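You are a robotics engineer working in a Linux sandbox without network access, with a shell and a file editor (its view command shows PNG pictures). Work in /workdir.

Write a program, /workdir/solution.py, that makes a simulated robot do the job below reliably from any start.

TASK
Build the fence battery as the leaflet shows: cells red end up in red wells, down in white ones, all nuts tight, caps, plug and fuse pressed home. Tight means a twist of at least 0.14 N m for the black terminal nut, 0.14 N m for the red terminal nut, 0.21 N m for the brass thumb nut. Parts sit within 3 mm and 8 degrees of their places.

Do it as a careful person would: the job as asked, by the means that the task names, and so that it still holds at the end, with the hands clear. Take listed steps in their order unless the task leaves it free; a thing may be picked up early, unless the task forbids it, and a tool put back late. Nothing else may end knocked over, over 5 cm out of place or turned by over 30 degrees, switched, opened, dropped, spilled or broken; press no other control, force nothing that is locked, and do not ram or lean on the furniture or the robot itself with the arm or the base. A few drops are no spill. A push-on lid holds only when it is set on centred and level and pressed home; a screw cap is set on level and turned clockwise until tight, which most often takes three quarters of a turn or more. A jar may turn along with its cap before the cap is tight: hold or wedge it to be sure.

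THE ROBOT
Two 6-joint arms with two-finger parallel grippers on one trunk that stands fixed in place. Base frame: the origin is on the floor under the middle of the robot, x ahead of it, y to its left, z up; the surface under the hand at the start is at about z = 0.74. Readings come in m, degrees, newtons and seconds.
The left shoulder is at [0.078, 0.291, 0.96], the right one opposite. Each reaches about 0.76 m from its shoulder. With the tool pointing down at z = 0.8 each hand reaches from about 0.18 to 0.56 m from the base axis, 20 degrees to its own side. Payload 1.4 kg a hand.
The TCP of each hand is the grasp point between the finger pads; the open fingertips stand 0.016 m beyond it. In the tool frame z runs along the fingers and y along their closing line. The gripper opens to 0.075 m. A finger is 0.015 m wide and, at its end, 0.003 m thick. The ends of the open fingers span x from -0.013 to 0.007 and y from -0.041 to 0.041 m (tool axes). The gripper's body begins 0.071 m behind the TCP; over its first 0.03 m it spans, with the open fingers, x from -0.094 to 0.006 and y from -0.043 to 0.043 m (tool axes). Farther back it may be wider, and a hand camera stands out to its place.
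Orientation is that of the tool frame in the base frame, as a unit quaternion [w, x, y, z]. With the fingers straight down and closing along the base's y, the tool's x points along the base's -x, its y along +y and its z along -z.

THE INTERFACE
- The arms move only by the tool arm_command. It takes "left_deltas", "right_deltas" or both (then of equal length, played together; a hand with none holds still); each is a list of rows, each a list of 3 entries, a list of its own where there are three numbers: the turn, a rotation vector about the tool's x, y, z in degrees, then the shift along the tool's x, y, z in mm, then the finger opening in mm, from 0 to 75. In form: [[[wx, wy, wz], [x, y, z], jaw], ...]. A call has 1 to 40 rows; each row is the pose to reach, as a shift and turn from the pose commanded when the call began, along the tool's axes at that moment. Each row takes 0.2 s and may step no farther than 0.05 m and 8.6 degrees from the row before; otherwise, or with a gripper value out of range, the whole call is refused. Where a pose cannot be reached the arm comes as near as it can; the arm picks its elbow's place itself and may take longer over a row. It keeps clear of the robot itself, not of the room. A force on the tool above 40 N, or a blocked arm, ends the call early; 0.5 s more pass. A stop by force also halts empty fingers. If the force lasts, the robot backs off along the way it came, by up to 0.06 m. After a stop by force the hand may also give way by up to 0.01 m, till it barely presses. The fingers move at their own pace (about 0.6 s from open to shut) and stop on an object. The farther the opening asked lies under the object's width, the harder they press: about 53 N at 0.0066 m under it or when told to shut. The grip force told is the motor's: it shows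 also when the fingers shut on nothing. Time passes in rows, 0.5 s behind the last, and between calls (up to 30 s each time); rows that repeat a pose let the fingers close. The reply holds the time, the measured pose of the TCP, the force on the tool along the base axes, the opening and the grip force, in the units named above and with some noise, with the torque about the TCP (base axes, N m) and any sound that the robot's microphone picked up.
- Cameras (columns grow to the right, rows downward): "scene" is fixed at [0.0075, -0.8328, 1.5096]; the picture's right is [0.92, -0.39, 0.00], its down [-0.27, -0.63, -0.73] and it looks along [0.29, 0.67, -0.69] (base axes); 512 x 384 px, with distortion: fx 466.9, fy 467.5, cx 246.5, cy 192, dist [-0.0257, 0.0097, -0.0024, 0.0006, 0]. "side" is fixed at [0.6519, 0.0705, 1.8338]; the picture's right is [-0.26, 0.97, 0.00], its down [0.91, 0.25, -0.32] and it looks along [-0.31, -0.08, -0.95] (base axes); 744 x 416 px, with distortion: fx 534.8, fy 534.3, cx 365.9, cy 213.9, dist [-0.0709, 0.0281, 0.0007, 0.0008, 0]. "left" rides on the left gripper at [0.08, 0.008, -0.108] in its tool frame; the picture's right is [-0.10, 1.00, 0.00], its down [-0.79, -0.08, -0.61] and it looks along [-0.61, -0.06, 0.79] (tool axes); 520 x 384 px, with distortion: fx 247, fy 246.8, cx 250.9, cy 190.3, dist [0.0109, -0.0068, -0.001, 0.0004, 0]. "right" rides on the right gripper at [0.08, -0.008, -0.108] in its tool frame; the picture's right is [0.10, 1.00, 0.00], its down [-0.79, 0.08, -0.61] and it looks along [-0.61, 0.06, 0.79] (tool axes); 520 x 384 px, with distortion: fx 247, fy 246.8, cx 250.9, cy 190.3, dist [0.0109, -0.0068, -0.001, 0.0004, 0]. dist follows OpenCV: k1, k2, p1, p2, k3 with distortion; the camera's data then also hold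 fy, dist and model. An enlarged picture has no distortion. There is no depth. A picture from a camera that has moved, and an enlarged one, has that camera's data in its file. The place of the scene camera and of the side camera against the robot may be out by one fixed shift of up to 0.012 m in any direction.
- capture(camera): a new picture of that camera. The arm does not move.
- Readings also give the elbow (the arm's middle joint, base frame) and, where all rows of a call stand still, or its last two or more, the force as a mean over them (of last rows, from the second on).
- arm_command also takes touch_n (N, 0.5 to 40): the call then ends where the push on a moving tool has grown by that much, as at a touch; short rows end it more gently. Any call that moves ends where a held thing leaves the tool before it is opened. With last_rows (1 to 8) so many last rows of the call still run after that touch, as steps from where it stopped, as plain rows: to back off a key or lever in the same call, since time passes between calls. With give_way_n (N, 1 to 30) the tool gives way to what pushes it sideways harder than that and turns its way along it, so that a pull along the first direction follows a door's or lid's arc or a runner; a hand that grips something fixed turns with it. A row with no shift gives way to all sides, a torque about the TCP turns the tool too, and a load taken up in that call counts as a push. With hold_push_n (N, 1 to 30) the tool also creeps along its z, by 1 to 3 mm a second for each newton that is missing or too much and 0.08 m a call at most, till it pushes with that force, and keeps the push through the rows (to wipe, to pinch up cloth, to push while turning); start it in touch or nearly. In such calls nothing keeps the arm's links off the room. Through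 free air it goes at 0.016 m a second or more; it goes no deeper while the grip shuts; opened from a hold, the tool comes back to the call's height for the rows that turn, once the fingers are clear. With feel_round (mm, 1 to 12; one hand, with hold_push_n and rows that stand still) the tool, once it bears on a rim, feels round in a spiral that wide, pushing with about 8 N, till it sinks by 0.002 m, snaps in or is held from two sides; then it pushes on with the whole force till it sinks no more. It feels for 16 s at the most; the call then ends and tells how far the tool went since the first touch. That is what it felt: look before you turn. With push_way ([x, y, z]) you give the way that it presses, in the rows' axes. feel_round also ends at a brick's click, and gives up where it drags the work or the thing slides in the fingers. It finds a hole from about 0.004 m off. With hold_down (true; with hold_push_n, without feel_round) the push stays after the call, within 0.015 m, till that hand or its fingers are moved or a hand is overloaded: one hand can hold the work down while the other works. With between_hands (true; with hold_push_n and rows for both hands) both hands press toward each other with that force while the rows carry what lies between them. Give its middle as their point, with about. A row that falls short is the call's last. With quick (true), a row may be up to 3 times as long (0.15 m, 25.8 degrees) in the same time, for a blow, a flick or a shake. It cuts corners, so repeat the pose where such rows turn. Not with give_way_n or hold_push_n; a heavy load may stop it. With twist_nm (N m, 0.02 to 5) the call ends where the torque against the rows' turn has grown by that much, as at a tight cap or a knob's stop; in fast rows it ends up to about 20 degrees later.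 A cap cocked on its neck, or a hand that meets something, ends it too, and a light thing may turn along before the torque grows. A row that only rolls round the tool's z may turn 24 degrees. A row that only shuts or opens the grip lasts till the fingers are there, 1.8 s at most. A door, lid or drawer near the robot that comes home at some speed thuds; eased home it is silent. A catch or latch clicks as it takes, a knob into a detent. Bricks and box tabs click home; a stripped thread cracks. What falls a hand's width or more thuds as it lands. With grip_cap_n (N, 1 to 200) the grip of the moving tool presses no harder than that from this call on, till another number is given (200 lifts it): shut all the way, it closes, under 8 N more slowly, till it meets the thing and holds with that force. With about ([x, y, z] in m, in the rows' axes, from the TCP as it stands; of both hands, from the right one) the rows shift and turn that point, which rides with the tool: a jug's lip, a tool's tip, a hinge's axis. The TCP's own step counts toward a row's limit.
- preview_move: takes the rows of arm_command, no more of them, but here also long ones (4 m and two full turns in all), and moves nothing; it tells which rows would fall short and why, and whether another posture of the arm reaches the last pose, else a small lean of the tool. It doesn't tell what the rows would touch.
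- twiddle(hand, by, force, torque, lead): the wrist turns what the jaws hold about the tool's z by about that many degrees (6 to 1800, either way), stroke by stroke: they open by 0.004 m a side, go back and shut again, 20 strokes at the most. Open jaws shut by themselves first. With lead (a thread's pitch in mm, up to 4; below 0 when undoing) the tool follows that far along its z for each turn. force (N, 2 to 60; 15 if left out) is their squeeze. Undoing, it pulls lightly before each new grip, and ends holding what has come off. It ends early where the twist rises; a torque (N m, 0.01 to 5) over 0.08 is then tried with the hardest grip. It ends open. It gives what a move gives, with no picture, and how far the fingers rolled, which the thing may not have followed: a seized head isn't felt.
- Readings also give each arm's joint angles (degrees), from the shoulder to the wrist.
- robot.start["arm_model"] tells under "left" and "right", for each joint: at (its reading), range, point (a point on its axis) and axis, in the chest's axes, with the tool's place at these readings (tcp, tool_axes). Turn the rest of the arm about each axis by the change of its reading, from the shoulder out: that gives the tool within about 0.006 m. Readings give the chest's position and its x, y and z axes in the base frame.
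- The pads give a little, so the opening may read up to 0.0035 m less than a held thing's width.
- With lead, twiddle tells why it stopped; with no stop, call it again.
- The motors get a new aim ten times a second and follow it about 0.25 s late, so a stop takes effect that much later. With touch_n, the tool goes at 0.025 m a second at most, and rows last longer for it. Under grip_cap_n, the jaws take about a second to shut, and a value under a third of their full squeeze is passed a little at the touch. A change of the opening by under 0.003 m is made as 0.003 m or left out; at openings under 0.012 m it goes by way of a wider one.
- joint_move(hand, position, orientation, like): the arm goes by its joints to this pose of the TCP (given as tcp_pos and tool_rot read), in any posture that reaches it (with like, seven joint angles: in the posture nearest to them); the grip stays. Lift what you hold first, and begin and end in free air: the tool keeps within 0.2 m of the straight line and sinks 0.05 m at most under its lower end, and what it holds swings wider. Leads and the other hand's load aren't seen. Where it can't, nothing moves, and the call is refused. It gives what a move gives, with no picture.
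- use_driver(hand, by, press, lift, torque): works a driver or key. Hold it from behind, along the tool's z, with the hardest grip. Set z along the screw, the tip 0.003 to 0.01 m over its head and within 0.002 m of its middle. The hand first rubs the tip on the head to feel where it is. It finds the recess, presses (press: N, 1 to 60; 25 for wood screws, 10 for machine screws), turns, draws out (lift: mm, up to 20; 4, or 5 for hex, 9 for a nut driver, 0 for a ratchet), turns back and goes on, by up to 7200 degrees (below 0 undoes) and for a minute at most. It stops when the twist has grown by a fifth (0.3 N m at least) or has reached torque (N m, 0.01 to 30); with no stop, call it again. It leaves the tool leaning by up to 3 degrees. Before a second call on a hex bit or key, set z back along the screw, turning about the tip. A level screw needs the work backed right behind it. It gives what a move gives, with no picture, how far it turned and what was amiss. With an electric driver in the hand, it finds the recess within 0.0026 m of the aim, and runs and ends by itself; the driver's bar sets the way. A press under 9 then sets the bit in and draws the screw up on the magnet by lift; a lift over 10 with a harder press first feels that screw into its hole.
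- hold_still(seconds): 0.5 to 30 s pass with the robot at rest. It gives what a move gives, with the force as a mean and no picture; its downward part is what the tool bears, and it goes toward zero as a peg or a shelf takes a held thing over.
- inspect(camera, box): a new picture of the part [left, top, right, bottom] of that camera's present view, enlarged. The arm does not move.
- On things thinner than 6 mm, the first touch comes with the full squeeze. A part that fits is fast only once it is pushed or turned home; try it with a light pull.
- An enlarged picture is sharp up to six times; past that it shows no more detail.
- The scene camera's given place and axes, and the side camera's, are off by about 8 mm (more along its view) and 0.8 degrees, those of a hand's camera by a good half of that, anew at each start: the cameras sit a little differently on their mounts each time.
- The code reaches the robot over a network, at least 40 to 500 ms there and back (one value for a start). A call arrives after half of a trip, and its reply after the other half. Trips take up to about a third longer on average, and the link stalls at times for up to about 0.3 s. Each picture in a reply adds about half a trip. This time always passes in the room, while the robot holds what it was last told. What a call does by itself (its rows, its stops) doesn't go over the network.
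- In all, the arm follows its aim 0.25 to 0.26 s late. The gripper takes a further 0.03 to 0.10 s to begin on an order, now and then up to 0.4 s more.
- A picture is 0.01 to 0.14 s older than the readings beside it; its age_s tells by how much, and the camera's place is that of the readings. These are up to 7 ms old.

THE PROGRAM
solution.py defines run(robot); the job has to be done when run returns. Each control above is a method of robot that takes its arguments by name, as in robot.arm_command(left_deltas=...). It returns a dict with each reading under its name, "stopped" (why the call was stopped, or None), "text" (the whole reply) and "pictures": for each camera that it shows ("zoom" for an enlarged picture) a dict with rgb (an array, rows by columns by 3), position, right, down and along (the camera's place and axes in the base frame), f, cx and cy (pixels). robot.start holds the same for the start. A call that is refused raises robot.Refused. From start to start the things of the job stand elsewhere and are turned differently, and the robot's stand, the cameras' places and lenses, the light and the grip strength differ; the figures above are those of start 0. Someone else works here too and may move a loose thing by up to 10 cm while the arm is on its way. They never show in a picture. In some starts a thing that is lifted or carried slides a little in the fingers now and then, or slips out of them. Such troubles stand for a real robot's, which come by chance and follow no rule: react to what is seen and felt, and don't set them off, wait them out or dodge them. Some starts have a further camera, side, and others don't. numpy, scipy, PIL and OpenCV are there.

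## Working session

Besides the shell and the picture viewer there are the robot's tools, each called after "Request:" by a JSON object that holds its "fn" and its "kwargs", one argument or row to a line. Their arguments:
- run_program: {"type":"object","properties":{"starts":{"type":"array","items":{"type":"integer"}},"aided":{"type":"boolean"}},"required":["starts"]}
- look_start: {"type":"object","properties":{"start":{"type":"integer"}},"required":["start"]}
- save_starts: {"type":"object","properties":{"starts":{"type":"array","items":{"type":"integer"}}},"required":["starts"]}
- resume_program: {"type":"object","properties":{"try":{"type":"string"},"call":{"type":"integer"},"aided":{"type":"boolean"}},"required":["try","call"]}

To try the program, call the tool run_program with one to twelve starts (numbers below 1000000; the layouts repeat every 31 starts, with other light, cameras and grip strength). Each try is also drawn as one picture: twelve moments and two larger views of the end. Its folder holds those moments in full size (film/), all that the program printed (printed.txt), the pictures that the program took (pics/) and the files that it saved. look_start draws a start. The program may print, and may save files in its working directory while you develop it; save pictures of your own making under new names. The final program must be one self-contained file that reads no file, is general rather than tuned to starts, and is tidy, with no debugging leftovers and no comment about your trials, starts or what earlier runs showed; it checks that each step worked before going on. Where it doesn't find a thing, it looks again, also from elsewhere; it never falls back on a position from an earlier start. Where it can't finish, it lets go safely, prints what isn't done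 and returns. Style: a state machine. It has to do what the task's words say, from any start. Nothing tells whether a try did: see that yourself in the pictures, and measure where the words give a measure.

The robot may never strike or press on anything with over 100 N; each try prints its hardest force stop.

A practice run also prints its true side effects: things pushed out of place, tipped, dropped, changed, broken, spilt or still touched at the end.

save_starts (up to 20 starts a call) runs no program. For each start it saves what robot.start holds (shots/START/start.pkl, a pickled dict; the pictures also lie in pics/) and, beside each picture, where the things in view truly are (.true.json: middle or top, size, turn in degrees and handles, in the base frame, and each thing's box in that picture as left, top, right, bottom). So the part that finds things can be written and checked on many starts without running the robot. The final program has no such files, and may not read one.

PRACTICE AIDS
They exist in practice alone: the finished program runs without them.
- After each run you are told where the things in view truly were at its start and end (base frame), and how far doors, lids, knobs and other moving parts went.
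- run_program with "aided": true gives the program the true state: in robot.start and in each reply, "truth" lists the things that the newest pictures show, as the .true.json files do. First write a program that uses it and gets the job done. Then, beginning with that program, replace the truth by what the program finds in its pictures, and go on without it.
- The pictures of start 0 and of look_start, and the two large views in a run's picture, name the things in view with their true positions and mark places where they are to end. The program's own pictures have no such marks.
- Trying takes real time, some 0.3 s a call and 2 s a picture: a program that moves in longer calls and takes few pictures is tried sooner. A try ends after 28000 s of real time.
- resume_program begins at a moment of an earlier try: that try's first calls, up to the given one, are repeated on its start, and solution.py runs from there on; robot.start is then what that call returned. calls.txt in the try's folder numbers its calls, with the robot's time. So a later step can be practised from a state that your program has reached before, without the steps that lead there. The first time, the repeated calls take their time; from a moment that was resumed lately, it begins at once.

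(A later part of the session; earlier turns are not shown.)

```bash
cd /workdir && cat src/d_arm.py
```

```text
# ---------------------------------------------------------------- one arm

JOINTS = [0, 1, 3, 4, 5, 6]
DEAD_BAND = np.array([.15, 1.15, .9, .7, .8, .68]) * DEG
SHAKE = np.array([.3, 1.2, -1.2, .8, .5, .65]) * DEG
STIFFNESS = np.array([80., 80, 80, 10, 10, 10])
WRIST = np.array([0, 0, 0, 1, 1, 0])
FINGERTIP = np.array([0, 0, .016])
CAMERA_SIZE = np.array([520, 384])


class Chain:
    """The kinematics of an arm as its motors tell them."""

    SQUARE = np.array([0, 0, 90, 90, 90, 0]) * DEG
    LEAST_BEND = 16 * DEG

    def __init__(self, start, side):
        model, chest = start['arm_model'][side], np.array(start['chest position'])
        self.zero = np.array(model['at'])[JOINTS] * DEG
        self.low, self.high = (np.array(model['range'])[JOINTS] * DEG).T
        self.points, self.axes = np.array(model['point'])[JOINTS] + chest, unit(np.array(model['axis'])[JOINTS])
        self.tool = frame(model['tcp'] + chest, Rotation.from_matrix(np.transpose(model['tool_axes'])).as_matrix())
        tool, points, axes = self.forward(self.SQUARE)
        wrist = np.r_[points[5, :2], points[4, 2]]
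        self.wrist_in_tool, self.wrist_length = apply(inv(tool), wrist), norm(wrist - points[3])
        self.shoulder, self.upper, self.fore = points[1] - points[0], norm(points[2] - points[1]), points[3] - points[2]
        self.signs = np.sign(axes[np.arange(6), [2, 1, 1, 1, 0, 2]])

    def forward(self, q):
        """The tool's pose, and the joints' points and axes."""
        turns = turn(self.axes * (q - self.zero)[..., None])
        rot, pos, points, axes = np.eye(3), np.zeros(q.shape[:-1] + (3,)), [], []
        for i in range(6):
            points.append(rot @ self.points[i] + pos)
            rot = rot @ turns[..., i, :, :]
            axes.append(rot @ self.axes[i])
            pos = points[i] - rot @ self.points[i]
        return frame(pos, rot) @ self.tool, np.stack(points, -2), np.stack(axes, -2)

    def jacobian(self, q):
        pose, points, axes = self.forward(q)
        return pose, np.vstack([np.cross(axes, pose[:3, 3] - points).T, axes.T])

    def inverse(self, goal):
        """Joint angles for tool poses, and how much more the elbow is bent than it has to be."""
        wrist = goal[..., :3, 3] + goal[..., :3, :3] @ self.wrist_in_tool - self.points[0]
        heading = np.arctan2(wrist[..., 1], wrist[..., 0])
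        rot = about(2, -heading) @ goal[..., :3, :3] @ DOWNWARD
        pitch, side = np.arctan2(-rot[..., 0, 2], rot[..., 2, 2]), -np.arcsin(np.clip(rot[..., 1, 2], -1, 1))
        roll = np.arctan2(rot[..., 1, 0], rot[..., 1, 1])
        ahead = norm(wrist[..., :2], axis=-1) - self.wrist_length * np.sin(pitch) - self.shoulder[0]
        above = wrist[..., 2] + self.wrist_length * np.cos(pitch) - self.shoulder[2]
        fore = norm(self.fore)
        cosine = (ahead ** 2 + above ** 2 - self.upper ** 2 - fore ** 2) / (2 * self.upper * fore)
        bend = np.arccos(np.clip(cosine, -1, np.cos(self.LEAST_BEND)))
        lean = np.arctan2(ahead, above) - np.arctan2(fore * np.sin(bend), self.upper + fore * np.cos(bend))
        elbow = bend - np.arctan2(self.fore[0], self.fore[2])
        angles = np.stack([heading, lean, elbow, -pitch - lean - elbow, side, roll], -1)
        return self.SQUARE + self.signs * angles, np.arccos(np.clip(cosine, -1, 1)) - self.LEAST_BEND


class Calibration:
    """Where the hand's camera truly is at given motor angles, learnt from views of a known thing.

    The unknowns: the arm's base, the camera's mount, and for each joint an offset, its play and a ripple."""

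    SPREAD = np.r_[30 * MM, 30 * MM, 10 * MM, .8 * DEG, .8 * DEG, 4 * DEG, [1.2 * MM] * 3, [.3 * DEG] * 3,
                   np.array([1, 1, 1, 3, 3, 3]) * DEG, [.04 * DEG] * 6, [.15 * DEG] * 12]
    USUAL = np.r_[np.zeros(18), np.array([.17, .06, .01, .02, .095, .07]) * DEG, np.zeros(12)]
    NOISE = np.r_[[.4 * MM] * 3, [.07 * DEG] * 3]

    def __init__(self, chain, mount):
        self.chain, self.mount = chain, mount
        self.x, self.seen = self.USUAL.copy(), []

    def offsets(self, q, way):
        fixed, play, sine, cosine = self.x[12:].reshape(4, 6)
        return fixed - play * way + sine * np.sin(2 * q) + cosine * np.cos(2 * q)

    def base(self):
        foot = frame(self.chain.points[0])
        return foot @ screw(self.x[:6]) @ inv(foot)

    def true_mount(self):
        return self.mount @ screw(self.x[6:12])

    def camera(self, q, way):
        return self.base() @ self.chain.forward(q + self.offsets(q, way))[0] @ self.true_mount()

    def _slopes(self, q, way):
        base = self.base()
        tool, points, axes = self.chain.forward(q + self.offsets(q, way))
        pose, points, axes = base @ tool @ self.true_mount(), apply(base, points), axes @ base[:3, :3].T
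        joints = np.vstack([np.cross(axes, pose[:3, 3] - points).T, axes.T])
        foot = np.eye(6)
        foot[:3, 3:] = -skew(pose[:3, 3] - points[0])
        terms = [joints * factor for factor in (1, -way, np.sin(2 * q), np.cos(2 * q))]
        return pose, np.hstack([foot, np.kron(np.eye(2), pose[:3, :3]), *terms])

    def learn(self, q, way, pose, covariance):
        self.seen = self.seen[:14] + self.seen[14:][-45:]
        self.seen.append((q, way, pose, inv(covariance + np.diag(self.NOISE ** 2))))
        for _ in range(3 if len(self.seen) < 6 else 1):
            normal, pull = np.diag(self.SPREAD ** -2.), (self.USUAL - self.x) / self.SPREAD ** 2
            for q, way, pose, weight in self.seen:
                guess, slopes = self._slopes(q, way)
                miss = gap(guess, pose)
                trust = 1 / (1 + miss @ weight @ miss / 40) if len(self.seen) > 5 else 1
                normal += trust * slopes.T @ weight @ slopes
                pull += trust * slopes.T @ weight @ miss
            self.x = self.x + np.linalg.solve(normal, pull)


class Arm:
    """Moves one arm in true coordinates and takes pictures with its camera."""

    def __init__(self, robot, side):
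        self.robot, self.side, self.sign = robot, side, 1 if side == 'left' else -1
        self.chain = Chain(robot.start, side)
        self.way, self.sag, self.jaw, self.load = np.zeros(6), np.zeros(6), 75., None
        self._note(robot.start)
        self.aim, self.goal = self.q.copy(), self.q.copy()
        first = View(robot.start['pictures'][side])
        self.lens = first.f, first.centre
        self.given_mount = inv(self.chain.forward(self.q)[0]) @ first.read
        self.calibration = Calibration(self.chain, self.given_mount)

    # -- readings and kinematics

    def _note(self, reply):
        self.reply = reply
        q = np.array(reply[self.side + '_joint angles'])[JOINTS] * DEG
        pose, jac = self.chain.jacobian(q)
        miss = reply[self.side + '_tcp_pos'] - pose[:3, 3]
        self.q = q + jac[:3].T @ np.linalg.solve(jac[:3] @ jac[:3].T + .02 * np.eye(3), miss)
        self.opening = reply[self.side + '_opening'] / MM
        self.force = np.array(reply.get(self.side + '_mean force', reply[self.side + '_force']))

    @property
    def mount(self):
        return self.calibration.mount

    def tool_at(self, q, way=0.):
        return self.calibration.camera(q, way) @ inv(self.mount)

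    def tool(self):
        return self.tool_at(self.q, self.way)

    def solve(self, goal):
        """Motor angles that put the true tool at the goals, and the angle to spare; below zero: out of reach."""
        cal, chain = self.calibration, self.chain
        link, bend = chain.inverse(inv(cal.base()) @ goal @ self.mount @ inv(cal.true_mount()))
        q = link - cal.offsets(link - cal.offsets(link, 0.), 0.)
        low, high = chain.low + 4 * DEG, chain.high - 4 * DEG
        return np.clip(q, low, high), np.minimum(bend, np.minimum(q - low, high - q).min(-1))

    def bearing(self, point):
        way = point - apply(self.calibration.base(), self.chain.points[0])
        return np.arctan2(way[..., 1], way[..., 0])

    # -- motion

    def anchor(self):
        """Make the commanded pose a known one."""
        pose = self.chain.forward(self.aim)[0]
        turned = np.roll(Rotation.from_matrix(pose[:3, :3]).as_quat(), 1)
        self._note(self.robot.joint_move(hand=self.side, position=pose[:3, 3].tolist(), orientation=turned.tolist()))

    def send(self, aims, jaw=None, **options):
        """Play a list of aims for the motors, one row each; True if they all ran."""
        self.jaw = self.jaw if jaw is None else float(np.clip(jaw, 0, 75))
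        for i in range(0, len(aims), 40):
            chunk = np.array(aims[i:i + 40])
            steps = inv(self.chain.forward(self.aim)[0]) @ self.chain.forward(chunk)[0]
            rows = [[(rotvec(s[:3, :3]) / DEG).tolist(), (s[:3, 3] / MM).tolist(), self.jaw] for s in steps]
            self._note(self.robot.arm_command(**{self.side + '_deltas': rows}, **options))
            for change in np.diff(np.vstack([self.aim, chunk]), axis=0):
                self.way = np.clip(self.way + change / (DEAD_BAND + .1 * DEG), -1, 1)
            self.aim = chunk[-1]
            if self.reply['stopped']:
                self.aim, self.goal = self.q.copy(), self.q.copy()
                return False
        return True

    def steps(self, start, waypoints, length=.036, angle=7 * DEG):
        """Motor angles along straight lines in joint space, in steps that a row may take."""
        path = []
        for q in waypoints:
            way = self.chain.jacobian((q + start) / 2)[1] @ (q - start)
            n = int(np.ceil(max(norm(way[:3]) / length, norm(way[3:]) / angle, np.abs(q - start).max() / (1.3 * angle), .1)))
            path += [start + (q - start) * k / n for k in range(1, n + 1)]
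            start = q
        return path

    def line(self, start, goal, step=.01):
        """Motor angles along the straight way between two true poses."""
        way = gap(start, goal)
        n = int(np.ceil(max(norm(way[:3]) / step, norm(way[3:]) / (5 * DEG), .1)))
        return list(self.solve(moved(start, np.outer(np.arange(1, n + 1) / n, way)))[0])

    def strain(self, q, force, point):
        """How far the aims must lie beyond q for this point of the tool to push with this force."""
        tool, jac = self.chain.jacobian(np.asarray(q))
        return jac.T @ np.r_[force, np.cross(tool[:3, :3] @ point, force)] / STIFFNESS

    def rest_aim(self, q, push=0.):
        """The aims with which the motors would stand at q without friction, pushing the load down with that force."""
        if self.load is None:
            return q + self.sag + self.strain(q, -push * UP, FINGERTIP)
        return q + self.sag + self.strain(q, (self.load.kind.weight - push) * UP, self.load.in_hand[:3, 3])

    def follow(self, path, jaw=None, rest=1, push=0., **options):
        """Run along motor angles, leading each joint by its friction."""
        aims, last, lead = [], self.goal, np.clip((self.aim - self.rest_aim(self.goal, push)) / DEAD_BAND, -1, 1)
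        for q in path:
            lead = np.clip(lead + (q - last) / (.25 * DEG), -1, 1)
            aims.append(self.rest_aim(q, push) + .8 * lead * DEAD_BAND)
            last = q
        self.goal = last
        return self.send(self.steps(self.aim, aims, .048, 8.3 * DEG) + aims[-1:] * rest, jaw, **options)

    def tremble(self, aims, size=2.9, jaw=None, **options):
        """Play aims with a tremble that takes the friction out of the joints and dies away at the end."""
        sizes = np.r_[np.ones(len(aims)), np.linspace(1, .35, 7)[1:], 0, 0]
        aims = np.array(aims + aims[-1:] * 8) + np.outer(sizes * (-1) ** np.arange(len(sizes)), size * SHAKE)
        done = self.send(self.steps(self.aim, aims, .049, 8.5 * DEG), jaw, **options)
        self.way = self.way * (size == 0)
        return done

    def shake(self, path, jaw=None, push=0., **options):
        """Run along motor angles, trembling; the downward push may be one number for each step."""
        self.goal = path[-1]
        return self.tremble([self.rest_aim(q, f) for q, f in zip(path, push * np.ones(len(path)))], jaw=jaw, **options)

    def settle(self, goal, within=.8 * MM, tries=3, jaw=None, point=(0, 0, 0)):
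        """Bring the tool in free air to a nearby pose, exactly; returns by how much the point misses its place."""
        q = self.solve(goal)[0]
        for attempt in range(tries):
            self.shake(self.steps(self.goal, [q], .008, 2 * DEG) + [q], jaw)
            miss = norm((apply(self.tool(), point) - apply(goal, point)) * [1, 1, .6])
            self.sag = np.clip(self.sag + (q - self.q) / (attempt + 1.6), -3 * DEG, 3 * DEG)
            if miss < within:
                break
        return miss

    def landing(self, point, target):
        """The turns of the shoulder and the wrist that bring this point of the tool to the target, and its slopes."""
        tool, jac = self.tool(), self.chain.jacobian(self.q)[1]
        slopes = jac[:3] - skew(tool[:3, :3] @ point) @ jac[3:]
        turns = np.zeros(6)
        turns[[1, 3, 4]] = np.linalg.solve(slopes[:, [1, 3, 4]], target - apply(tool, point))
        return turns, slopes

    def trim(self, point, target, within=.8 * MM, tries=2):
        """Set the wrist so that the shoulder alone will bring this point of the tool down on the target."""
        for attempt in range(tries + 1):
            turns, slopes = self.landing(point, target)
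            miss = slopes @ (turns * WRIST)
            miss = norm(miss - slopes[:, 1] * miss[2] / slopes[2, 1])
            if miss < within + attempt * .3 * MM or attempt == tries:
                return miss
            self.tremble([self.aim + turns * WRIST * (.7 if attempt else 1)] * 2, 2.9 * WRIST)

    def land(self, point, target, beyond=7 * MM):
        """Lower the arm by its shoulder alone, on an arc that friction cannot bend."""
        turns, slopes = self.landing(point, target)
        shoulder = np.eye(6)[1]
        first = shoulder * (self.rest_aim(self.q) + DEAD_BAND - self.aim)
        rest = shoulder * (turns[1] - beyond / slopes[2, 1])
        self.send([self.aim + first + rest * k for k in (0, .25, .5, .75, 1, 1)])
        self.goal = self.q.copy()

    def set_jaw(self, jaw, rows=3, **options):
        self.send([self.aim] * rows, jaw, **options)

    # -- pictures

    def pixels(self, camera, points):
        p = apply(inv(camera), points)
        return self.lens[1] + self.lens[0] * p[..., :2] / np.maximum(p[..., 2:], .02)

    def look(self, points=None, zoom=6.):
        """A picture, enlarged round the given true points if there are any."""
        low, high = np.zeros(2), CAMERA_SIZE
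        if points is not None:
            uv = np.clip(self.pixels(self.calibration.camera(self.q, self.way), points), 0, CAMERA_SIZE)
            half = CAMERA_SIZE / 2 * np.clip((np.ptp(uv, axis=0) / CAMERA_SIZE).max(), 1 / zoom, 1)
            middle = np.clip((uv.min(0) + uv.max(0)) / 2, half, CAMERA_SIZE - half)
            low, high = middle - half, middle + half
        view = View(self.robot.inspect(camera=self.side, box=[round(v) for v in (*low, *high)])['pictures']['zoom'])
        view.q, view.way = self.chain.inverse(view.read @ inv(self.given_mount))[0], self.way.copy()
        view.pose = self.calibration.camera(view.q, view.way)
        view.tool = view.pose @ inv(self.mount)
        view.riders = [(inv(self.mount), gripper_shadow(self.opening))]
        if self.load:
            view.riders.append((inv(self.mount) @ self.load.in_hand, self.load.kind.shape))
        return view

    def gripping(self, width):
        return abs(self.opening - (width - 1.2)) < 2.2

    def find_fingers(self):
        """Measure where the camera sits on the gripper; True if the fingers showed clearly."""
        mount = self.given_mount
        for jaw, reach, spread in ((60, 14, 6 * MM), (16, 10, 1.5 * MM), (60, 8, .7 * MM)):
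            self.set_jaw(jaw, 4)
            shape = Shape(*fingers(self.opening))
            view = self.look(apply(self.tool(), shape.corners[shape.corners[:, 2] > -.02] * 1.2), 1.5 if reach > 12 else 4)
            view.pose, view.riders = mount, []
            guess = search([view], np.eye(4), shape, [], [3 * spread] * 3 + [0], spread / 4)[0]
            fit = Fit([view], guess, shape, [], [spread] * 3 + [.004] * 3, (reach, 6, 4, 3), MM)
            mount = inv(fit.pose) @ mount
        self.calibration.mount = mount
        return fit.score > .6
```

```bash
cd /workdir && cat src/e_find.py src/g_bench.py
```

```text
# ---------------------------------------------------------------- finding things

def blobs(mask, least):
    """The pixel coordinates of each patch in a mask, the largest first."""
    count, labels, stats, _ = cv2.connectedComponentsWithStats(mask.astype(np.uint8))
    order = sorted(range(1, count), key=lambda k: -stats[k, cv2.CC_STAT_AREA])
    return [np.argwhere(labels == k)[:, ::-1].astype(float) for k in order if stats[k, cv2.CC_STAT_AREA] >= least]


def spot_holder(view):
    """The holder as this view shows it, found by its yellow rail with no guess; None if it isn't there."""
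    r, g, b = view.smooth.transpose(2, 0, 1)
    yellow = cv2.morphologyEx(((b < .5 * g) & (g > .66 * r) & (g < 1.1 * r) & (r > 60)).astype(np.uint8),
                              cv2.MORPH_CLOSE, np.ones((7, 7), np.uint8))
    found = []
    for patch in blobs(yellow, 300)[:3]:
        points = view.ground(patch, TABLE_Z + .035)
        corners = cv2.boxPoints(cv2.minAreaRect(points[:, :2].astype(np.float32)))
        long_side = max(corners[1] - corners[0], corners[2] - corners[1], key=norm)
        yaw = wrap(np.arctan2(long_side[1], long_side[0]) - np.pi / 2, np.pi)
        guess = level([*corners.mean(0), TABLE_Z], yaw) @ frame([.068, 0, 0])
        guess = search([view], guess, HOLDER, [TABLE], [.04, .04, 0, 9 * DEG], 4 * MM, 7 * MM)[0]
        found.append(Fit([view], guess, HOLDER, [], [.03] * 3 + [.08] * 3, (16, 10, 7, 5, 3)))
        if found[-1].score > .68:
            break
    best = max(found, key=lambda f: f.score, default=None)
    return best if best and best.score > .6 and best.count > 300 else None



class Sighting:
    """A part of some kind as one view shows it near a guess."""

    def __init__(self, view, kind, guess, others, reach=5 * MM):
        shape, upright = kind.shape, lean_of(guess) < 45 * DEG
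        uneven = np.ptp(heights(others, apply(guess, kind.skin))) > 2 * MM
        turns = .14 if kind.sides or not upright else 0
        guess = search([view], guess, shape, others, [reach, reach, 4 * MM, turns], 1.1 * MM + reach / 20)[0]
        lean, spin = .1 if not upright else .05 if uneven else .006, .06 if kind.sides else 1e-5
        fit = Fit([view], guess, shape, others, [.002] * 3 + [lean, lean, spin], (9, 6, 4, 3), 1.5 * MM)
        faces = Faces(view, fit.pose, shape, others)
        self.pose, self.middle = fit.pose, apply(fit.pose, shape.middle)
        self.score = fit.score * faces.likeness(fit.pose[None])[0] * min(1, faces.shown / .5)


def agreed(sightings):
    """The best sighting of each place, the best first, with a higher score where other views agree."""
    groups = []
    for seen in sorted(sightings, key=lambda s: -s.score):
        group = next((g for g in groups if norm(g[0].middle - seen.middle) < .016), None)
        groups.append([seen]) if group is None else group.append(seen)
    best = [copy(g[0]) for g in groups]
    for seen, group in zip(best, groups):
        seen.score += .2 * sum(s.score for s in group[1:3])
    return sorted(best, key=lambda s: -s.score)


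def on_tray(trays, points):
    return np.any([(np.abs(apply(inv(pose), points)[..., :2]) < shape.solids[0].size).all(-1) for pose, shape in trays], 0)


def candidates(view, kind, rests, trays, most):
    """The poses at which the view looks most like a part of this kind, resting in one of the given ways."""
    size, middle = np.array(view.rgb.shape[1::-1]), kind.height / 2
    stride = max(3, 2.5 * MM * view.f / norm(view.ground(size / 2, TRAY_Z)[0] - view.pose[:3, 3]))
    grid = np.stack(np.meshgrid(*(np.arange(stride, n, stride) for n in size)), -1).reshape(-1, 2)
    found = []
    for backdrop, z in ((WOOD, TRAY_Z), (TABLE, TABLE_Z)):
        spots, centre = (view.ground(uv, z + middle) - middle * UP for uv in (grid, size / 2))
        spots = spots[on_tray(trays, spots) == (backdrop is WOOD)]
        for rest in rests if len(spots) else ():
            poses, sample = moved(rest, spots), moved(rest, centre[0])
            likeness = Faces(view, sample, kind.shape, []).likeness(poses, 5)
            like = np.flatnonzero(likeness > .45)
            edges = Edges(view, sample, kind.shape, [backdrop], kind.shape.radius / 7) if len(like) else ()
            if len(edges):
                score = edges.scores(poses[like], .7 * stride) / len(edges) * likeness[like]
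                found += [(score[k], poses[like[k]]) for k in np.argsort(-score)[:60] if score[k] > .2]
    chosen = []
    for _, pose in sorted(found, key=lambda f: -f[0]):
        if len(chosen) < most and all(norm(apply(pose, kind.shape.middle) - apply(p, kind.shape.middle)) > .02 for p in chosen):
            chosen.append(pose)
    return chosen

# ---------------------------------------------------------------- the bench

class Bench:
    """What is known of the table, and the arms that work on it."""

    def __init__(self, robot):
        self.left, self.right = Arm(robot, 'left'), Arm(robot, 'right')
        self.holder, self.leaflet, self.trays, self.parts, self.mirages = None, [], [], [], []

    def scene(self, *but):
        """All that is known to stand on the table, as (pose, shape)."""
        fixed = [] if self.holder is None else [(self.holder, HOLDER)]
        return [TABLE] + fixed + self.leaflet + self.trays + [(p.pose, p.kind.shape) for p in self.parts if p not in but and p.pose is not None]

    def relief(self, arm, *but):
        return Relief(self.scene(*but) + [(arm.calibration.base(), STAND)])

    # -- moving about

    def travel(self, arm, goal, jaw=None, rest=2):
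        """Go to a pose in free air, over whatever stands in the way."""
        jaw = arm.jaw if jaw is None else jaw
        relief, start = self.relief(arm), arm.tool_at(arm.goal)
        skin = hand_points(arm.opening if arm.load else max(jaw, arm.opening))
        if arm.load:
            skin = np.vstack([skin, apply(arm.load.in_hand, arm.load.kind.skin)])
        routes = []
        for height in min(start[2, 3], goal[2, 3]) + np.array([0, .02, .04, .06, .085, .11, .14, .17, .2]):
            over = [raised(pose, max(0, height - pose[2, 3])) for pose in (start, goal)]
            up, down = arm.line(start, over[0], .025), arm.line(over[1], goal, .025)
            across = arm.steps(up[-1], [arm.solve(over[1])[0]])
            poses = arm.tool_at(np.array(arm.steps(up[-1], across, .008, 2 * DEG)))
            ends = np.minimum(*(norm(gap(poses, pose) * [1, 1, 1, .1, .1, .1], axis=1) for pose in (start, goal)))
            points = apply(raised(poses, -np.minimum(ends * .6, .028)), skin)
            short = (np.minimum(ends * .4, .012) - 2 * MM - relief.room(points)).max()
            routes.append((max(short, 0), len(routes), [up, across, down]))
            if short <= 0:
                break
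        path, last = [], arm.goal
        for leg in min(routes)[2]:
            if np.abs(leg[-1] - last).max() > 1e-3:
                path, last = path + path[-1:] + leg, leg[-1]
        if not arm.follow(path or [last], jaw, rest):
            raise Trouble(f'the {arm.side} arm was stopped on its way')

    def park(self, arm):
        spot = frame([.22, arm.sign * .44, .97], pointing(arm.sign * 25 * DEG, 10 * DEG))
        if norm(apply(arm.calibration.base(), spot[:3, 3]) - arm.tool()[:3, 3]) > .03:
            self.travel(arm, arm.calibration.base() @ spot, rest=0)

    def check_fingers(self, arm):
        for y, tilt in ((.14, 5), (.05, 15), (.22, 0)):
            self.travel(arm, frame([.3, arm.sign * y - .08, .96], pointing(0, tilt * DEG)))
            if arm.find_fingers():
                return
        raise Trouble(f'the {arm.side} fingers did not show clearly in their camera')

    def other(self, arm):
        return self.left if arm is self.right else self.right

    def take_turn(self, arm):
        """Have the other arm make room."""
        self.park(self.other(arm))

    # -- looking

    def in_sight(self, arm, tools, points):
        """For each tool pose, whether all the points show above the fingers."""
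        uv = arm.pixels(tools @ arm.mount, points)
        tips = arm.pixels(arm.mount, np.array([[.007, 0, .02]]))[0]
        return ((uv > 2) & (uv < [CAMERA_SIZE[0] - 2, tips[1]])).all((-1, -2))

    def vantage(self, arm, points, far=.24, heading=0., slant=20 * DEG, lowest=.9):
        """A tool pose from which the camera sees the points: best that far off, along that heading and slant."""
        target, relief = points.mean(0), self.relief(arm)
        grid = np.meshgrid(np.arange(-90, 91, 30) * DEG, np.arange(0, 51, 10) * DEG, np.array([10, 18, 26]) * DEG, far * np.array([1, 1.2, 1.45, 1.8]))
        turned, tilt, off, distance = (g.ravel() for g in grid)
        tilt = tilt - 10 * DEG
        rot = pointing(arm.bearing(target) + turned, tilt)
        sight = np.c_[-np.sin(off), 0 * off, np.cos(off)] * distance[:, None] + arm.mount[:3, 3]
        tools = frame(target - (rot @ sight[..., None])[..., 0], rot)
        cost = (np.abs(turned - heading) + 2 * np.abs(tilt + off - slant) + 1.5 * (distance / far - 1)
                + 5 * ~self.in_sight(arm, tools, points) + 50 * (arm.solve(tools)[1] < 2 * DEG) + 50 * (tools[:, 2, 3] < lowest))
        skin = hand_points(75)
        for k in np.argsort(cost):
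            if cost[k] < 50 and relief.room(apply(raised(tools[k], -.015), skin)) > .01:
                return tools[k]
        return None

    def learn_from(self, arm, view, fit):
        """Tell the arm's calibration where this fit of the holder puts its camera."""
        pose = self.holder @ inv(fit.pose) @ view.pose
        lever = np.eye(6)
        lever[:3, 3:] = -skew(pose[:3, 3] - self.holder[:3, 3])
        lever = lever @ np.kron(np.eye(2), self.holder[:3, :3])
        arm.calibration.learn(view.q, view.way, pose, lever @ inv(fit.info + np.eye(6)) @ lever.T)

    def find_holder(self):
        arm = self.right
        for pos, yaw, tilt in (((.32, -.12, .98), 0, 18), ((.28, -.2, .97), 0, 3), ((.42, -.08, .98), 0, 25),
                               ((.32, -.02, .97), 0, 12), ((.34, -.3, .98), 0, 20)):
            self.travel(arm, frame(pos, pointing(yaw * DEG, tilt * DEG)))
            view = arm.look()
            fit = spot_holder(view)
            if fit:
                tcp = frame(arm.tool()[:3, 3])
                upright = tcp @ frame(rot=turn(np.cross(fit.pose[:3, 2], UP))) @ inv(tcp) @ fit.pose
                self.holder = level([*upright[:2, 3], TABLE_Z], yaw_of(upright))
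                self.learn_from(arm, view, fit)
                return
        raise Trouble('the cell holder was not found')

    def gaze(self, arm, target, heading, tilt, roll, far):
        """A tool pose from which the camera sees the target clear of the fingers; None if there is none."""
        rot = pointing(arm.bearing(target) + heading * DEG, tilt * DEG) @ about(0, roll * DEG)
        pos = target - rot @ (unit(np.array([-.33, 0, .94])) * far + arm.mount[:3, 3])
        pos[2] = max(pos[2], .925)
        return frame(pos, rot) if arm.solve(frame(pos, rot))[1] > 0 and pos[0] > .22 else None

    def calibrate(self, arm):
        """Learn the arm's errors from views of the holder; returns these views."""
        target, views = apply(self.holder, [-.01, 0, .03]), []
        for heading, tilt, roll, far in ((0, 20, 0, .33), (35, 30, -6, .3), (60, 8, 6, .27), (20, 0, -6, .26), (0, 36, 6, .28),
                                         (-25, 5, 6, .3), (-60, 10, -6, .27), (-40, 30, 0, .3), (0, 12, 0, .23)):
            goals = (self.gaze(arm, target, heading, tilt + more, roll, far + more * .002) for more in range(0, 40, 6))
            goal = next((g for g in goals if g is not None), None)
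            if goal is None:
                continue
            self.travel(arm, goal)
            view = arm.look(apply(self.holder, HOLDER.corners * 1.15) if arm.calibration.seen else None)
            fit = Fit([view], self.holder, HOLDER, [], [.01] * 3 + [.03] * 3, (14, 8, 5, 3)) if arm.calibration.seen else None
            if not fit or fit.score < .62:
                fit = spot_holder(view)
            if fit:
                self.learn_from(arm, view, fit)
                view.pose = self.holder @ inv(fit.pose) @ view.pose
                views.append(view)
        if len(arm.calibration.seen) < 4:
            raise Trouble(f'the {arm.side} camera saw too little of the holder')
        return views

    def find_leaflet(self, views):
        """Where the leaflet stands behind the holder; if it does not show, the room there is kept free."""
        pose, score = search(views, self.holder @ frame([.24, 0, 0]), LEAFLET, self.scene(), [.1, .08, 0, 16 * DEG], 6 * MM, 8 * MM)
        self.leaflet = [(pose if score > .3 else self.holder @ frame([.17, 0, 0]), LEAFLET)]

    def find_tray(self, arm):
        """Find the tray on this arm's side of the holder; returns close views of it and of the table round it."""
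        shape, guess, views = LEFT_TRAY if arm is self.left else RIGHT_TRAY, self.holder @ frame([.03, arm.sign * .3, 0]), []
        for heading in np.array([0, 45, -45]) * DEG:
            if self.go_to_see(arm, apply(guess, circle(.16, 4)), .38, heading, lowest=.98):
                views.append(arm.look())
                pose, score = search(views, guess, shape, self.scene(), [.11, .07, 0, 14 * DEG], 6 * MM, 10 * MM)
                if score > .35:
                    tiles = self.survey(arm, self.patches(pose))
                    pose = search(tiles, pose, shape, self.scene(), [.012, .012, 0, 2 * DEG], 2 * MM, 10 * MM)[0]
                    fit = Fit(tiles, pose, shape, self.scene(), [.004, .004, 1e-5, 1e-5, 1e-5, .02], (12, 8, 5), 5 * MM)
                    self.trays.append((fit.pose, shape))
                    return tiles
        raise Trouble(f'the {arm.side} tray was not found')

    def go_to_see(self, arm, points, *how, **more):
        pose = self.vantage(arm, points, *how, **more)
        if pose is not None:
            self.travel(arm, pose)
        return pose is not None

    @staticmethod
    def patches(tray):
        """Spots that cover a tray and the table round it."""
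        return apply(tray, [(x, y * (-1) ** i, .015) for i, x in enumerate((.16, .04, -.08, -.2)) for y in (-.14, 0, .14)])

    def survey(self, arm, spots, heading=0.):
        """Pictures of the patches of table round these spots."""
        views = []
        for spot in spots:
            patch = spot + circle(.11, 8)
            eye = (arm.tool() @ arm.mount)[:3, 3]
            if not views or not self.in_sight(arm, arm.tool(), patch) or unit(eye - spot)[2] < .78:
                self.go_to_see(arm, patch, .33, heading, lowest=.93)
            views.append(arm.look(patch))
        return views

    # -- parts

    def locate(self, views, kinds):
        """Find in these views the parts of these kinds whose places are not known."""
        for kind in kinds:
            missing = [p for p in self.parts if p.kind is kind and p.pose is None and p.in_hand is None]
            sightings = []
            for rests in (kind.standing, kind.fallen) if missing else ():
                sightings += [Sighting(view, kind, pose, self.scene()) for view in views
                              for pose in candidates(view, kind, rests, self.trays, len(missing) + 1) if self.may_lie(view, kind, pose)]
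                best = [s for s in agreed(sightings) if not any(k is kind and norm(s.middle - at) < .012 for k, at in self.mirages)]
                if len(best) >= len(missing) and best[len(missing) - 1].score > .55:
                    break
            for part, seen in zip(missing, best if missing else ()):
                part.pose = seen.pose if seen.score > .25 else None

    def may_lie(self, view, kind, pose):
        """Whether this is a free place on a tray or on the table."""
        middle = apply(pose, kind.shape.middle)
        ring = view.pixels(middle * [1, 1, 0] + TABLE_Z * UP + circle(kind.shape.radius + .012, 24))
        green = LOOKS['table'](*view.sample(view.smooth, ring[None])[0].T).mean()
        taken = any(norm(apply(p.pose, p.kind.shape.middle) - middle) < .016 for p in self.parts if p.pose is not None)
        return not taken and heights(self.scene(*self.parts), middle[None])[0] < TRAY_Z + .015 and (on_tray(self.trays, middle) or green > .25)

    def look_for(self, part, near):
        """Search for a lost part: round the place where it was last, then everywhere, from changing sides."""
        first = self.left if apply(inv(self.holder), near)[1] > 0 else self.right
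        close = near * [1, 1, 0] + TRAY_Z * UP + np.vstack([[0, 0, 0], circle(.11, 6)])
        middle = apply(self.holder, [(x, y, .01) for x, y in ((-.14, -.07), (-.14, .07), (.15, .07), (.15, -.07))])
        rounds = [(first, close, 0)]
        for heading in np.array([0, 60, -60]) * DEG:
            for arm in first, self.other(first):
                tray = next(pose for pose, shape in self.trays if (shape is LEFT_TRAY) == (arm is self.left))
                rounds.append((arm, np.vstack([self.patches(tray), middle]), heading))
        for arm, spots, heading in rounds:
            self.take_turn(arm)
            self.locate(self.survey(arm, spots, heading), [part.kind])
            if part.pose is not None:
                return
        raise Trouble(f'a {part.kind.name} was not found')

    def free_spots(self, part):
        """Places on the trays at which a part can be set down."""
        grid = [(x, y, .009) for x in np.arange(-.135, .14, .03) for y in np.arange(-.105, .11, .03)]
        spots = np.vstack([apply(pose, grid) for pose, _ in self.trays])
        reach = max(.022, part.kind.shape.radius * .7)
        ground = spots[:, None] + 2 * MM * UP + np.vstack([circle(reach * k, 16) for k in (.1, .55, 1)])
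        return spots[Relief(self.scene(part)).room(ground) >= .008]
```

```bash
cd /workdir && cat src/h_plan.py; echo ------; cat dev/x.py; echo ------; cat dev/rec.py; echo -----; cat solution.py; echo ----; cat build.py dev/ed.py dev/show.py
```

```text
# ---------------------------------------------------------------- choosing grips

HEADINGS = np.arange(36) * 10 * DEG
TILTS = np.arange(0, 46, 5) * DEG


def grip_pose(heading, tilt, height):
    """The tool's pose in the frame of a part when the pads meet its axis at that height."""
    rot = pointing(heading, tilt)
    return frame(np.multiply.outer(height, UP) - rot @ [2 * MM, 0, .012], rot)


def grips_for(kind, pose):
    """The ways to hold a part that rests at this pose, the width held and what speaks against each.

    The grips in one row differ only by a turn about the part's axis."""
    if lean_of(pose) > 45 * DEG:
        tilt, side = (g.reshape(-1, 1) for g in np.meshgrid(np.arange(-40, 46, 5) * DEG, [1, -1]))
        grips = grip_pose((1 - side) * np.pi / 2, tilt + side * np.pi / 2, kind.waist + 0 * tilt)
        return grips, np.ravel(kind.widths)[0] + 0 * tilt, .5 * np.abs(tilt)
    hold, tilt, heading = (g.reshape(-1, len(HEADINGS)) for g in np.meshgrid(kind.holds, TILTS, HEADINGS, indexing='ij'))
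    grips = grip_pose(heading, tilt, hold + .004 * np.cos(tilt) + .008 * np.sin(tilt))
    quarter = np.arange(len(HEADINGS)) % 18
    widths = kind.widths if np.isscalar(kind.widths) else np.select([quarter == 0, quarter == 9], kind.widths, 0)
    return grips, widths + 0 * tilt, 70 * np.abs(hold - kind.holds[0]) + .9 * np.abs(tilt - 10 * DEG) ** 1.5


def pose_costs(arm, relief, tools, widths, gaps, lift):
    """What speaks against each tool pose (infinite: impossible), and the opening that suits it best."""
    spare = np.minimum(arm.solve(tools)[1], arm.solve(raised(tools, lift))[1])
    cost, jaw, widths = np.full(spare.shape, np.inf), np.zeros(spare.shape), widths + np.zeros(spare.shape)
    penalty = [[-MM, 0, 1.5 * MM, 3 * MM, 5 * MM, 8 * MM, 12 * MM], [1e3, 7, 3, 1.3, .5, .15, 0]]
    for width in np.unique(widths[(widths > 0) & (spare > 0)]):
        able = (spare > 0) & (widths == width)
        shut = relief.room(apply(tools[able], hand_points(width)))
        options = np.array([np.interp(np.minimum(shut, relief.room(apply(tools[able], hand_points(min(75, width + 2 * g))))), *penalty)
                            + np.interp(g, [3, 5, 7, 10], [2, .7, .25, 0]) for g in gaps])
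        cost[able] = np.where(options.min(0) < 100, options.min(0), np.inf) + 1.5 * np.maximum(0, 1 - spare[able] / (20 * DEG)) ** 2
        jaw[able] = np.minimum(75, width + 2 * np.array(gaps)[options.argmin(0)])
    aside = wrap(np.arctan2(-tools[..., 0, 1], tools[..., 1, 1]) - arm.bearing(tools[..., :3, 3]))
    return cost + .15 * aside ** 2, jaw


class Pickup:
    """The best ways for an arm to pick up a part that rests at a pose."""

    def __init__(self, arm, relief, kind, pose):
        grips, widths, extra = grips_for(kind, pose)
        cost, jaw = pose_costs(arm, relief, pose @ grips, widths, (5, 7, 10), .025)
        cost += extra
        if not kind.sides:
            cost[cost > cost.min(1, keepdims=True)] = np.inf
        best = np.unravel_index(np.argsort(cost, None)[:min(150, np.isfinite(cost).sum())], cost.shape)
        self.arm, self.relief, self.kind = arm, relief, kind
        self.grips, self.widths, self.costs, self.jaws = grips[best], widths[best], cost[best], jaw[best]


class Move:
    """The best way to bring a part from a pickup to one of several poses, each with its extra cost.

    With turning, the poses are those of a nut all round its stud, and the hand needs room to turn it from there."""

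    def __init__(self, pickup, targets, lift, extra=0., turning=False):
        self.arm, self.cost = pickup.arm, np.inf
        if not len(pickup.grips):
            return
        gaps = (7, 10) if turning else (3, 5, 7)
        cost, jaw = pose_costs(self.arm, pickup.relief, targets @ pickup.grips[:, None], pickup.widths[:, None], gaps, lift)
        sweep = np.zeros(cost.shape)
        if turning:
            worst = np.maximum.accumulate([np.roll(cost, k, 1) for k in range(14)])[3:]
            angles = HEADINGS[3:14]
            options = worst + (5 / angles)[:, None, None] - 2.2
            cost, sweep, jaw = options.min(0), angles[options.argmin(0)], np.full(jaw.shape, pickup.widths[0] + 2 * gaps[0])
        total = cost + extra + pickup.costs[:, None]
        i, k = np.unravel_index(total.argmin(), total.shape)
        self.cost, self.target, self.release_to, self.sweep = total[i, k], targets[k], jaw[i, k], sweep[i, k]
        self.grip, self.width, self.open_to = pickup.grips[i], pickup.widths[i], pickup.jaws[i]


def ways_round(kind, pose):
    """The poses in which a part takes the same place."""
    return pose @ level([0, 0, 0], np.arange(kind.sides) * 2 * np.pi / kind.sides if kind.sides else HEADINGS)


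def cheapest(moves):
    return min(moves, key=lambda move: move.cost)


def plan_fitting(bench, part, step):
    """The next move that brings a part to its seat: straight there, or to a free spot for the other arm."""
    kind, seat = part.kind, bench.holder @ step.seat
    reliefs = {arm: bench.relief(arm, part) for arm in (bench.left, bench.right)}
    pickups = [Pickup(arm, relief, kind, part.pose) for arm, relief in reliefs.items()]

    def to_seat(pickup):
        move = Move(pickup, ways_round(kind, seat), step.mouth + .02, turning=step.twist > 0)
        move.final = True
        return move

    moves = [to_seat(pickup) for pickup in pickups]
    fallen = lean_of(part.pose) > 45 * DEG
    if fallen and kind is not FUSE:
        moves = []
    if moves and cheapest(moves).cost < 3.5:
        return cheapest(moves)
    spots = bench.free_spots(part)
    bases = np.array([apply(arm.calibration.base(), arm.chain.points[0]) for arm in reliefs])
    reaches = norm(spots[:, None, :2] - bases[:, :2], axis=2)
    for pickup, own in zip(pickups, reaches.T):
        if not len(pickup.grips):
            continue
        order = np.abs(own - .36) + .3 * norm(spots - part.pose[:3, 3], axis=1) if fallen else reaches.max(1)
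        for spot in spread_out(spots[np.argsort(order)], 3):
            if fallen:
                move = Move(pickup, *righted(kind, spot, pickup.arm))
            else:
                move = Move(pickup, level(spot, HEADINGS[::3] if kind.sides else HEADINGS), .02, 1.5)
                if np.isfinite(move.cost):
                    other = bench.other(pickup.arm)
                    move.cost += to_seat(Pickup(other, reliefs[other], kind, move.target)).cost
            move.final = False
            moves.append(move)
    if not moves or cheapest(moves).cost == np.inf:
        raise Trouble(f'no arm can take the {kind.name} where it lies')
    return cheapest(moves)


def righted(kind, spot, arm):
    """Where a fallen part may go: on its foot, if need be leaning a little, or else to lie more handily."""
    most = np.arctan2(kind.shape.solids[0].size.min(), kind.height / 2) * .55
    poses, extra = [], []
    for lean in np.array([-1, -.5, 0, .5, 1]) * min(most, 20 * DEG) if kind is not FUSE else ():
        poses += list(level(spot + UP * kind.shape.solids[0].size.max() * abs(np.sin(lean)), HEADINGS[::2]) @ frame(rot=about(1, lean)))
        extra += [1.5 * abs(lean) / most] * len(HEADINGS[::2])
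    for side in (90, -90):
        poses.append(level(spot, arm.bearing(spot) + side * DEG) @ kind.fallen[0])
        extra.append(9.)
    return np.array(poses), .02, np.array(extra)


def spread_out(spots, count):
    chosen = []
    for spot in spots:
        if len(chosen) < count and all(norm(spot - other) > .04 for other in chosen):
            chosen.append(spot)
    return chosen
------
from rec import *
def around(pose,shape,m):
    c=shape.corners; lo,hi=c.min(0)-m,c.max(0)+m
    return apply(pose,np.array([(x,y,z) for x in(lo[0],hi[0]) for y in(lo[1],hi[1]) for z in(lo[2]+m,hi[2]-m)]))
def refit(b,arm,part,m=.012):
    k=part.kind; v=arm.look(around(part.pose,k.shape,m)); others=b.scene(part); v.tag=k.name
    px=v.f/norm(part.pose[:3,3]-v.pose[:3,3]); sh,sc=Edges(v,part.pose,k.shape,others,2*MM).best_shift(m*px*.7,2)
    f=Fit([v],slide(v,part.pose,sh),k.shape,others,[.004,.004,.002,.01,.01,.05 if k.sides else 1e-5],(12,7,4,3),1.5*MM)
    log('  refit',v.n,'%.2f %.2f'%(sc,f.score),v6(gap(part.pose,f.pose))); v.drawn=[(f.pose,k.shape)]; v.others=others; return f
def down(arm,goal,step=.004,**k):
    ok=arm.shake(arm.line(arm.tool_at(arm.goal),goal,step),**k); log('  down',v6(gap(goal,arm.tool())),'F',arm.force); return ok
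def pick(b,move,part,grip=200):
    arm=move.arm; k=part.kind; b.take_turn(arm)
    tip=apply(move.grip,[0,0,.016])[2]; hover=raised(move.take,k.height-tip+.018)
    b.travel(arm,hover,move.open_to); log('  at hover',v6(gap(hover,arm.tool())))
    f=refit(b,arm,part); part.pose=level(f.pose[:3,3],yaw_of(f.pose)); take=part.pose@move.grip
    log('  settle',arm.settle(raised(take,k.height-tip+.006),1.2*MM,2)*1000)
    down(arm,take); f=refit(b,arm,part,.006); part.pose=level(f.pose[:3,3],yaw_of(f.pose)); take=part.pose@move.grip
    miss=gap(take,arm.tool())
    if norm(miss[:3]*[1,1,.5])>2*MM: log('  resettle',arm.settle(take,1.2*MM,2)*1000)
    t0=arm.tool(); arm.set_jaw(0,3,grip_cap_n=grip); log('  closed',arm.opening,arm.reply[arm.side+'_gripper_force'],v6(gap(t0,arm.tool())))
    part.in_hand=inv(arm.tool())@part.pose; part.in_hand[1,3]=0; part.pose=None; arm.load=part
    down(arm,raised(take,.03),.006); in_hand(b,arm)
def in_hand(b,arm,v=None):
    part=arm.load; k=part.kind; v=v or arm.look(around(arm.tool()@part.in_hand,k.shape,.006)); keep=v.riders; v.riders=v.riders[:1]; v.tag='held '+k.name
    f=Fit([v],v.tool@part.in_hand,k.shape,b.scene(),[.001,.001,.001,.015,.015,.03 if k.sides else 1e-5],(12,8,5,3),1.2*MM); v.others=b.scene(); v.drawn=[(f.pose,k.shape)]
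    new=inv(v.tool)@f.pose; log('  inhand',v.n,'%.2f n%d'%(f.score,f.count),'tool axes',v6(gap(part.in_hand,new)),'y %.2f'%(new[1,3]*1000),'lean %.1f'%(lean_of(f.pose)/DEG)); part.in_hand=new
def aim(b,arm,seat):
    v=arm.look(apply(b.holder,HOLDER.corners[norm(apply(b.holder,HOLDER.corners)-seat[:3,3],axis=1)<.12]),3); v.tag='holder'
    f=Fit([v],b.holder,HOLDER,b.scene()[2:],[.002]*3+[.004]*3,(8,5,3),2*MM); v.drawn=[(f.pose,HOLDER)]
    s2=f.pose@inv(b.holder)@seat; log('  holder',v.n,'%.2f n%d'%(f.score,f.count),v6(gap(seat,s2))); in_hand(b,arm); return s2
def plan(b,arm,part,seat,lift=.03):
    m=Move(arm,part.kind,Grips(arm,b.relief(arm,part),part.kind,part.pose,.025,(5,7,10)),Grips(arm,b.relief(arm,part),part.kind,seat,lift,(3,5,7)))
    log('plan',part.kind.name,arm.side,'cost %.1f tilt %.0f open %d rel %d'%(m.cost,np.arccos(-m.take[2,2])/DEG,m.open_to,m.release_to),'head',(yaw_of(m.take)/DEG+360)%360-180,(yaw_of(m.put)/DEG+360)%360-180); return m
def release(b,arm,part,jaw,up):
    part.pose=arm.tool()@part.in_hand; arm.load=None; arm.set_jaw(jaw,3); t=arm.tool(); arm.goal=arm.q.copy(); down(arm,raised(t,up),.007)
def foot(arm,seat): return v6(gap(seat,arm.tool()@arm.load.in_hand))[:5]
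def attempt(b,arm,seat,depth,off=(0,0)):
    ih=arm.load.in_hand; mouth=moved(seat,[*off,depth]); pt=ih[:3,3]
    arm.settle(raised(mouth,.007)@inv(ih),3*MM,2,point=pt); f0=foot(arm,seat); n=arm.robot.n
    m=arm.trim(pt,mouth[:3,3]); n=arm.robot.n-n; arm.land(pt,mouth[:3,3]); f1=foot(arm,seat)
    q=arm.solve(raised(mouth,-.003)@inv(ih))[0]; arm.shake([q]*4,push=np.array([.5,1.5,2.5,2.5])); f2=foot(arm,seat)
    log('  try',np.array(off)*1000,'hover',f0[:3],'trim %d %.1f'%(n,m*1000),'land',f1[:3],'shake',f2,'F',arm.force); return f2[2]<depth*1000-2.5
def drive(b,arm,seat,push):
    ih=arm.load.in_hand; path=arm.line(arm.tool(),seat@inv(ih),.003); arm.shake(path+path[-1:]*2,push=push); log('  drive',foot(arm,seat),'F',arm.force)
def begin(robot):
    b=Bench(Counted(robot)); L,R=b.left,b.right
    for a in(L,R):
        a.anchor(); b.take_turn(a); b.check_fingers(a); a.set_jaw(75,1)
    b.find_holder()
    for a in(R,L): b.take_turn(a); b.calibrate(a)
    from_truth(b,robot.start['truth']); save(b,'ready'); return b
------
"""dev wrapper: logs views, fits and calls"""
import sys,pickle,time; sys.path[:0]=['/workdir','/workdir/dev']
import core; from core import *
np.set_printoptions(precision=2,suppress=True,linewidth=200)
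LOG=open('log.txt','w'); VIEWS=[]; CALLS=[]
def log(*a): print(*a,file=LOG,flush=True)
def v6(x): return np.r_[x[:3]*1000,x[3:]/DEG]
import os; START=int(os.getcwd().split('start')[-1]) if 'start' in os.getcwd() else 0
_look=Arm.look
def look(s,*a,**k):
    v=_look(s,*a,**k); v.n=len(VIEWS); v.side=s.side; v.opening=s.opening; VIEWS.append(v); return v
Arm.look=look
_send=Arm.send
def send(s,aims,jaw=None,**k):
    ok=_send(s,aims,jaw,**k); r=s.reply
    CALLS.append(dict(side=s.side,n=len(aims),aim=np.array(aims[-1]),goal=s.goal,sag=s.sag,q=s.q,F=s.force,T=np.array(r[s.side+'_ft_torque']),t=r['time'],ok=ok,tool=s.tool(),opening=s.opening))
    extra=[l for l in r['text'].split('\n') if not l.startswith(('left','right','time','chest'))]
    if extra or not ok: log('    !',r['time'],r['stopped'],extra)
    return ok
Arm.send=send
_learn=Bench.learn_from
def learn(s,arm,view,fit):
    T=view.tool; _learn(s,arm,view,fit); log('  learn',view.n,arm.side,'score %.2f n %d'%(fit.score,fit.count),v6(gap(T,s.holder@inv(fit.pose)@T)))
Bench.learn_from=learn
def dump(b,name='data.pkl',**extra):
    import copy
    vs=[copy.copy(v) for v in VIEWS]
    for v in vs: v.smooth=v.tones=None
    pickle.dump(dict(views=vs,holder=b.holder,calls=CALLS,cal={a.side:a.calibration for a in(b.left,b.right)},**extra),open(name,'wb'))

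import types
class Counted:
    def __init__(s,robot,n=0): s.r=robot; s.n=n; s.start=robot.start; s.Refused=robot.Refused
    def __getattr__(s,k):
        f=getattr(s.r,k)
        def g(**kw):
            s.n+=1; return f(**kw)
        return g
def save(b,tag):
    arms=(b.left,b.right); r=arms[0].robot; keep=[(a.robot,a.reply) for a in arms]
    for a in arms: a.robot=None; a.reply={k:v for k,v in a.reply.items() if k!='pictures'}
    pickle.dump(b,open('ck_%d.pkl'%r.n,'wb')); log('CHECKPOINT',r.n,tag,'t',max(k[1]['time'] for k in keep))
    for a,k in zip(arms,keep): a.robot,a.reply=k
KINDS={k.name:k for k in vars(core).values() if isinstance(k,Kind)}
def restore(robot,run,n):
    import glob
    b=pickle.load(open(glob.glob(f'/workdir/runs/{run}*')[0]+'/ck_%d.pkl'%n,'rb')); r=Counted(robot,n)
    for a in(b.left,b.right): a.robot=r
    for p in b.parts: p.kind=KINDS[p.kind.name]
    return b
def from_truth(b,tr):
    N=lambda s:[t for t in tr if s in t['name']]; P=lambda t,h:level([*t['centre'][:2],t['centre'][2]-h/2],(t['yaw']+90)*DEG)
    W=b.holder@inv(P(N('holder')[0],.132)); c=N('lithium')
    Y=level([0,0,0],wrap((c[0]['yaw']+90)*DEG,np.pi)); C=apply(inv(Y),[t['centre'] for t in c]); L=W@Y@frame([*((C.min(0)+C.max(0))/2)[:2]-[.088,0],.74]); R=W@P(N('guard')[0],.024)@frame([-.115,0,-.017])
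    b.fixtures=[(L,LEFT_TRAY),(R,RIGHT_TRAY)]
    b.parts=[Part(k,L@frame(np.array([x,y,9])*MM)) for k,x in((CELL_UP,120.2),(CELL_DOWN,55.5)) for y in ROW[::-1]]
    for name,k in(('plate',PLATE),('guard',GUARD),('black t',BLACK_NUT),('red t',RED_NUT),('brass',THUMB_NUT),('cap',CAP)): b.parts+=[Part(k,W@P(t,k.height)) for t in N(name)]
    b.parts+=[Part(FUSE,L@frame([-.03,-.031,.0113])),Part(PLUG,L@frame([-.03,-.093,.0103]))]
-----
import sys; sys.path[:0]=['/workdir/dev']
from x import *
def run(robot):
    b=begin(robot); L,R=b.left,b.right
    try:
        for i,w in((0,0),(4,5)):
            part=b.parts[i]; seat=b.holder@frame(np.r_[WELLS[w][0],16]*MM); m=plan(b,L,part,seat); pick(b,m,part); save(b,'picked'); seat=m.target
            b.travel(L,raised(seat,.04)@inv(part.in_hand)); log('  hover',foot(L,seat))
            log('  settle',L.settle(raised(seat,.028)@inv(part.in_hand),2*MM,2)*1000); seat=aim(b,L,seat)
            for off in((0,0),(2,0),(0,2),(-2,0),(0,-2),(3,0),(0,3),(-3,0),(0,-3),(0,0)):
                if attempt(b,L,seat,.018,np.array(off)*MM) and off==(0,0): drive(b,L,seat,3)
                last=L.tool()
                if off==(0,0): in_hand(b,L)
                L.shake(L.line(L.tool(),raised(seat,.028)@inv(part.in_hand),.006))
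            for k in range(4):
                if attempt(b,L,seat,.018): break
            drive(b,L,seat,3); release(b,L,part,m.release_to,.03); save(b,'placed')
    finally: dump(b)
----
import glob
open('/workdir/core.py','w').write(''.join(open(f).read() for f in sorted(glob.glob('/workdir/src/*.py'))).rstrip()+'\n')
def sub(f,a,b):
    f='/workdir/'+f; s=open(f).read(); assert s.count(a)==1,(f,a,s.count(a)); open(f,'w').write(s.replace(a,b))
def between(f,a,z,b):
    """replace from the start of a up to (not including) z"""
    f='/workdir/'+f; s=open(f).read(); assert s.count(a)==1,(f,a,s.count(a)); i=s.index(a); j=s.index(z,i+1) if z else len(s); open(f,'w').write(s[:i]+b+s[j:])
"""show.py RUN idx cols scale [plain] : views of data.pkl with the fitted outlines"""
import sys; sys.path[:0]=['/workdir/dev']
from meas import *
d=load(sys.argv[1]); ims=[]
for i in eval('np.r_['+sys.argv[2]+']'):
    v=wake([w for w in d['views'] if w.n==i][0]); im=v.rgb[...,::-1].copy()
    if len(sys.argv)<6:
        for pose,shape in getattr(v,'drawn',[]): im=overlay(v,pose,shape,getattr(v,'others',[]),im=im,step=2*MM)
    cv2.putText(im,'%d %s'%(i,getattr(v,'tag','')),(3,18),0,.6,(0,255,255),2); ims.append(im)
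mont(ims,int(sys.argv[3]),'/workdir/v/a.png',float(sys.argv[4]))
```

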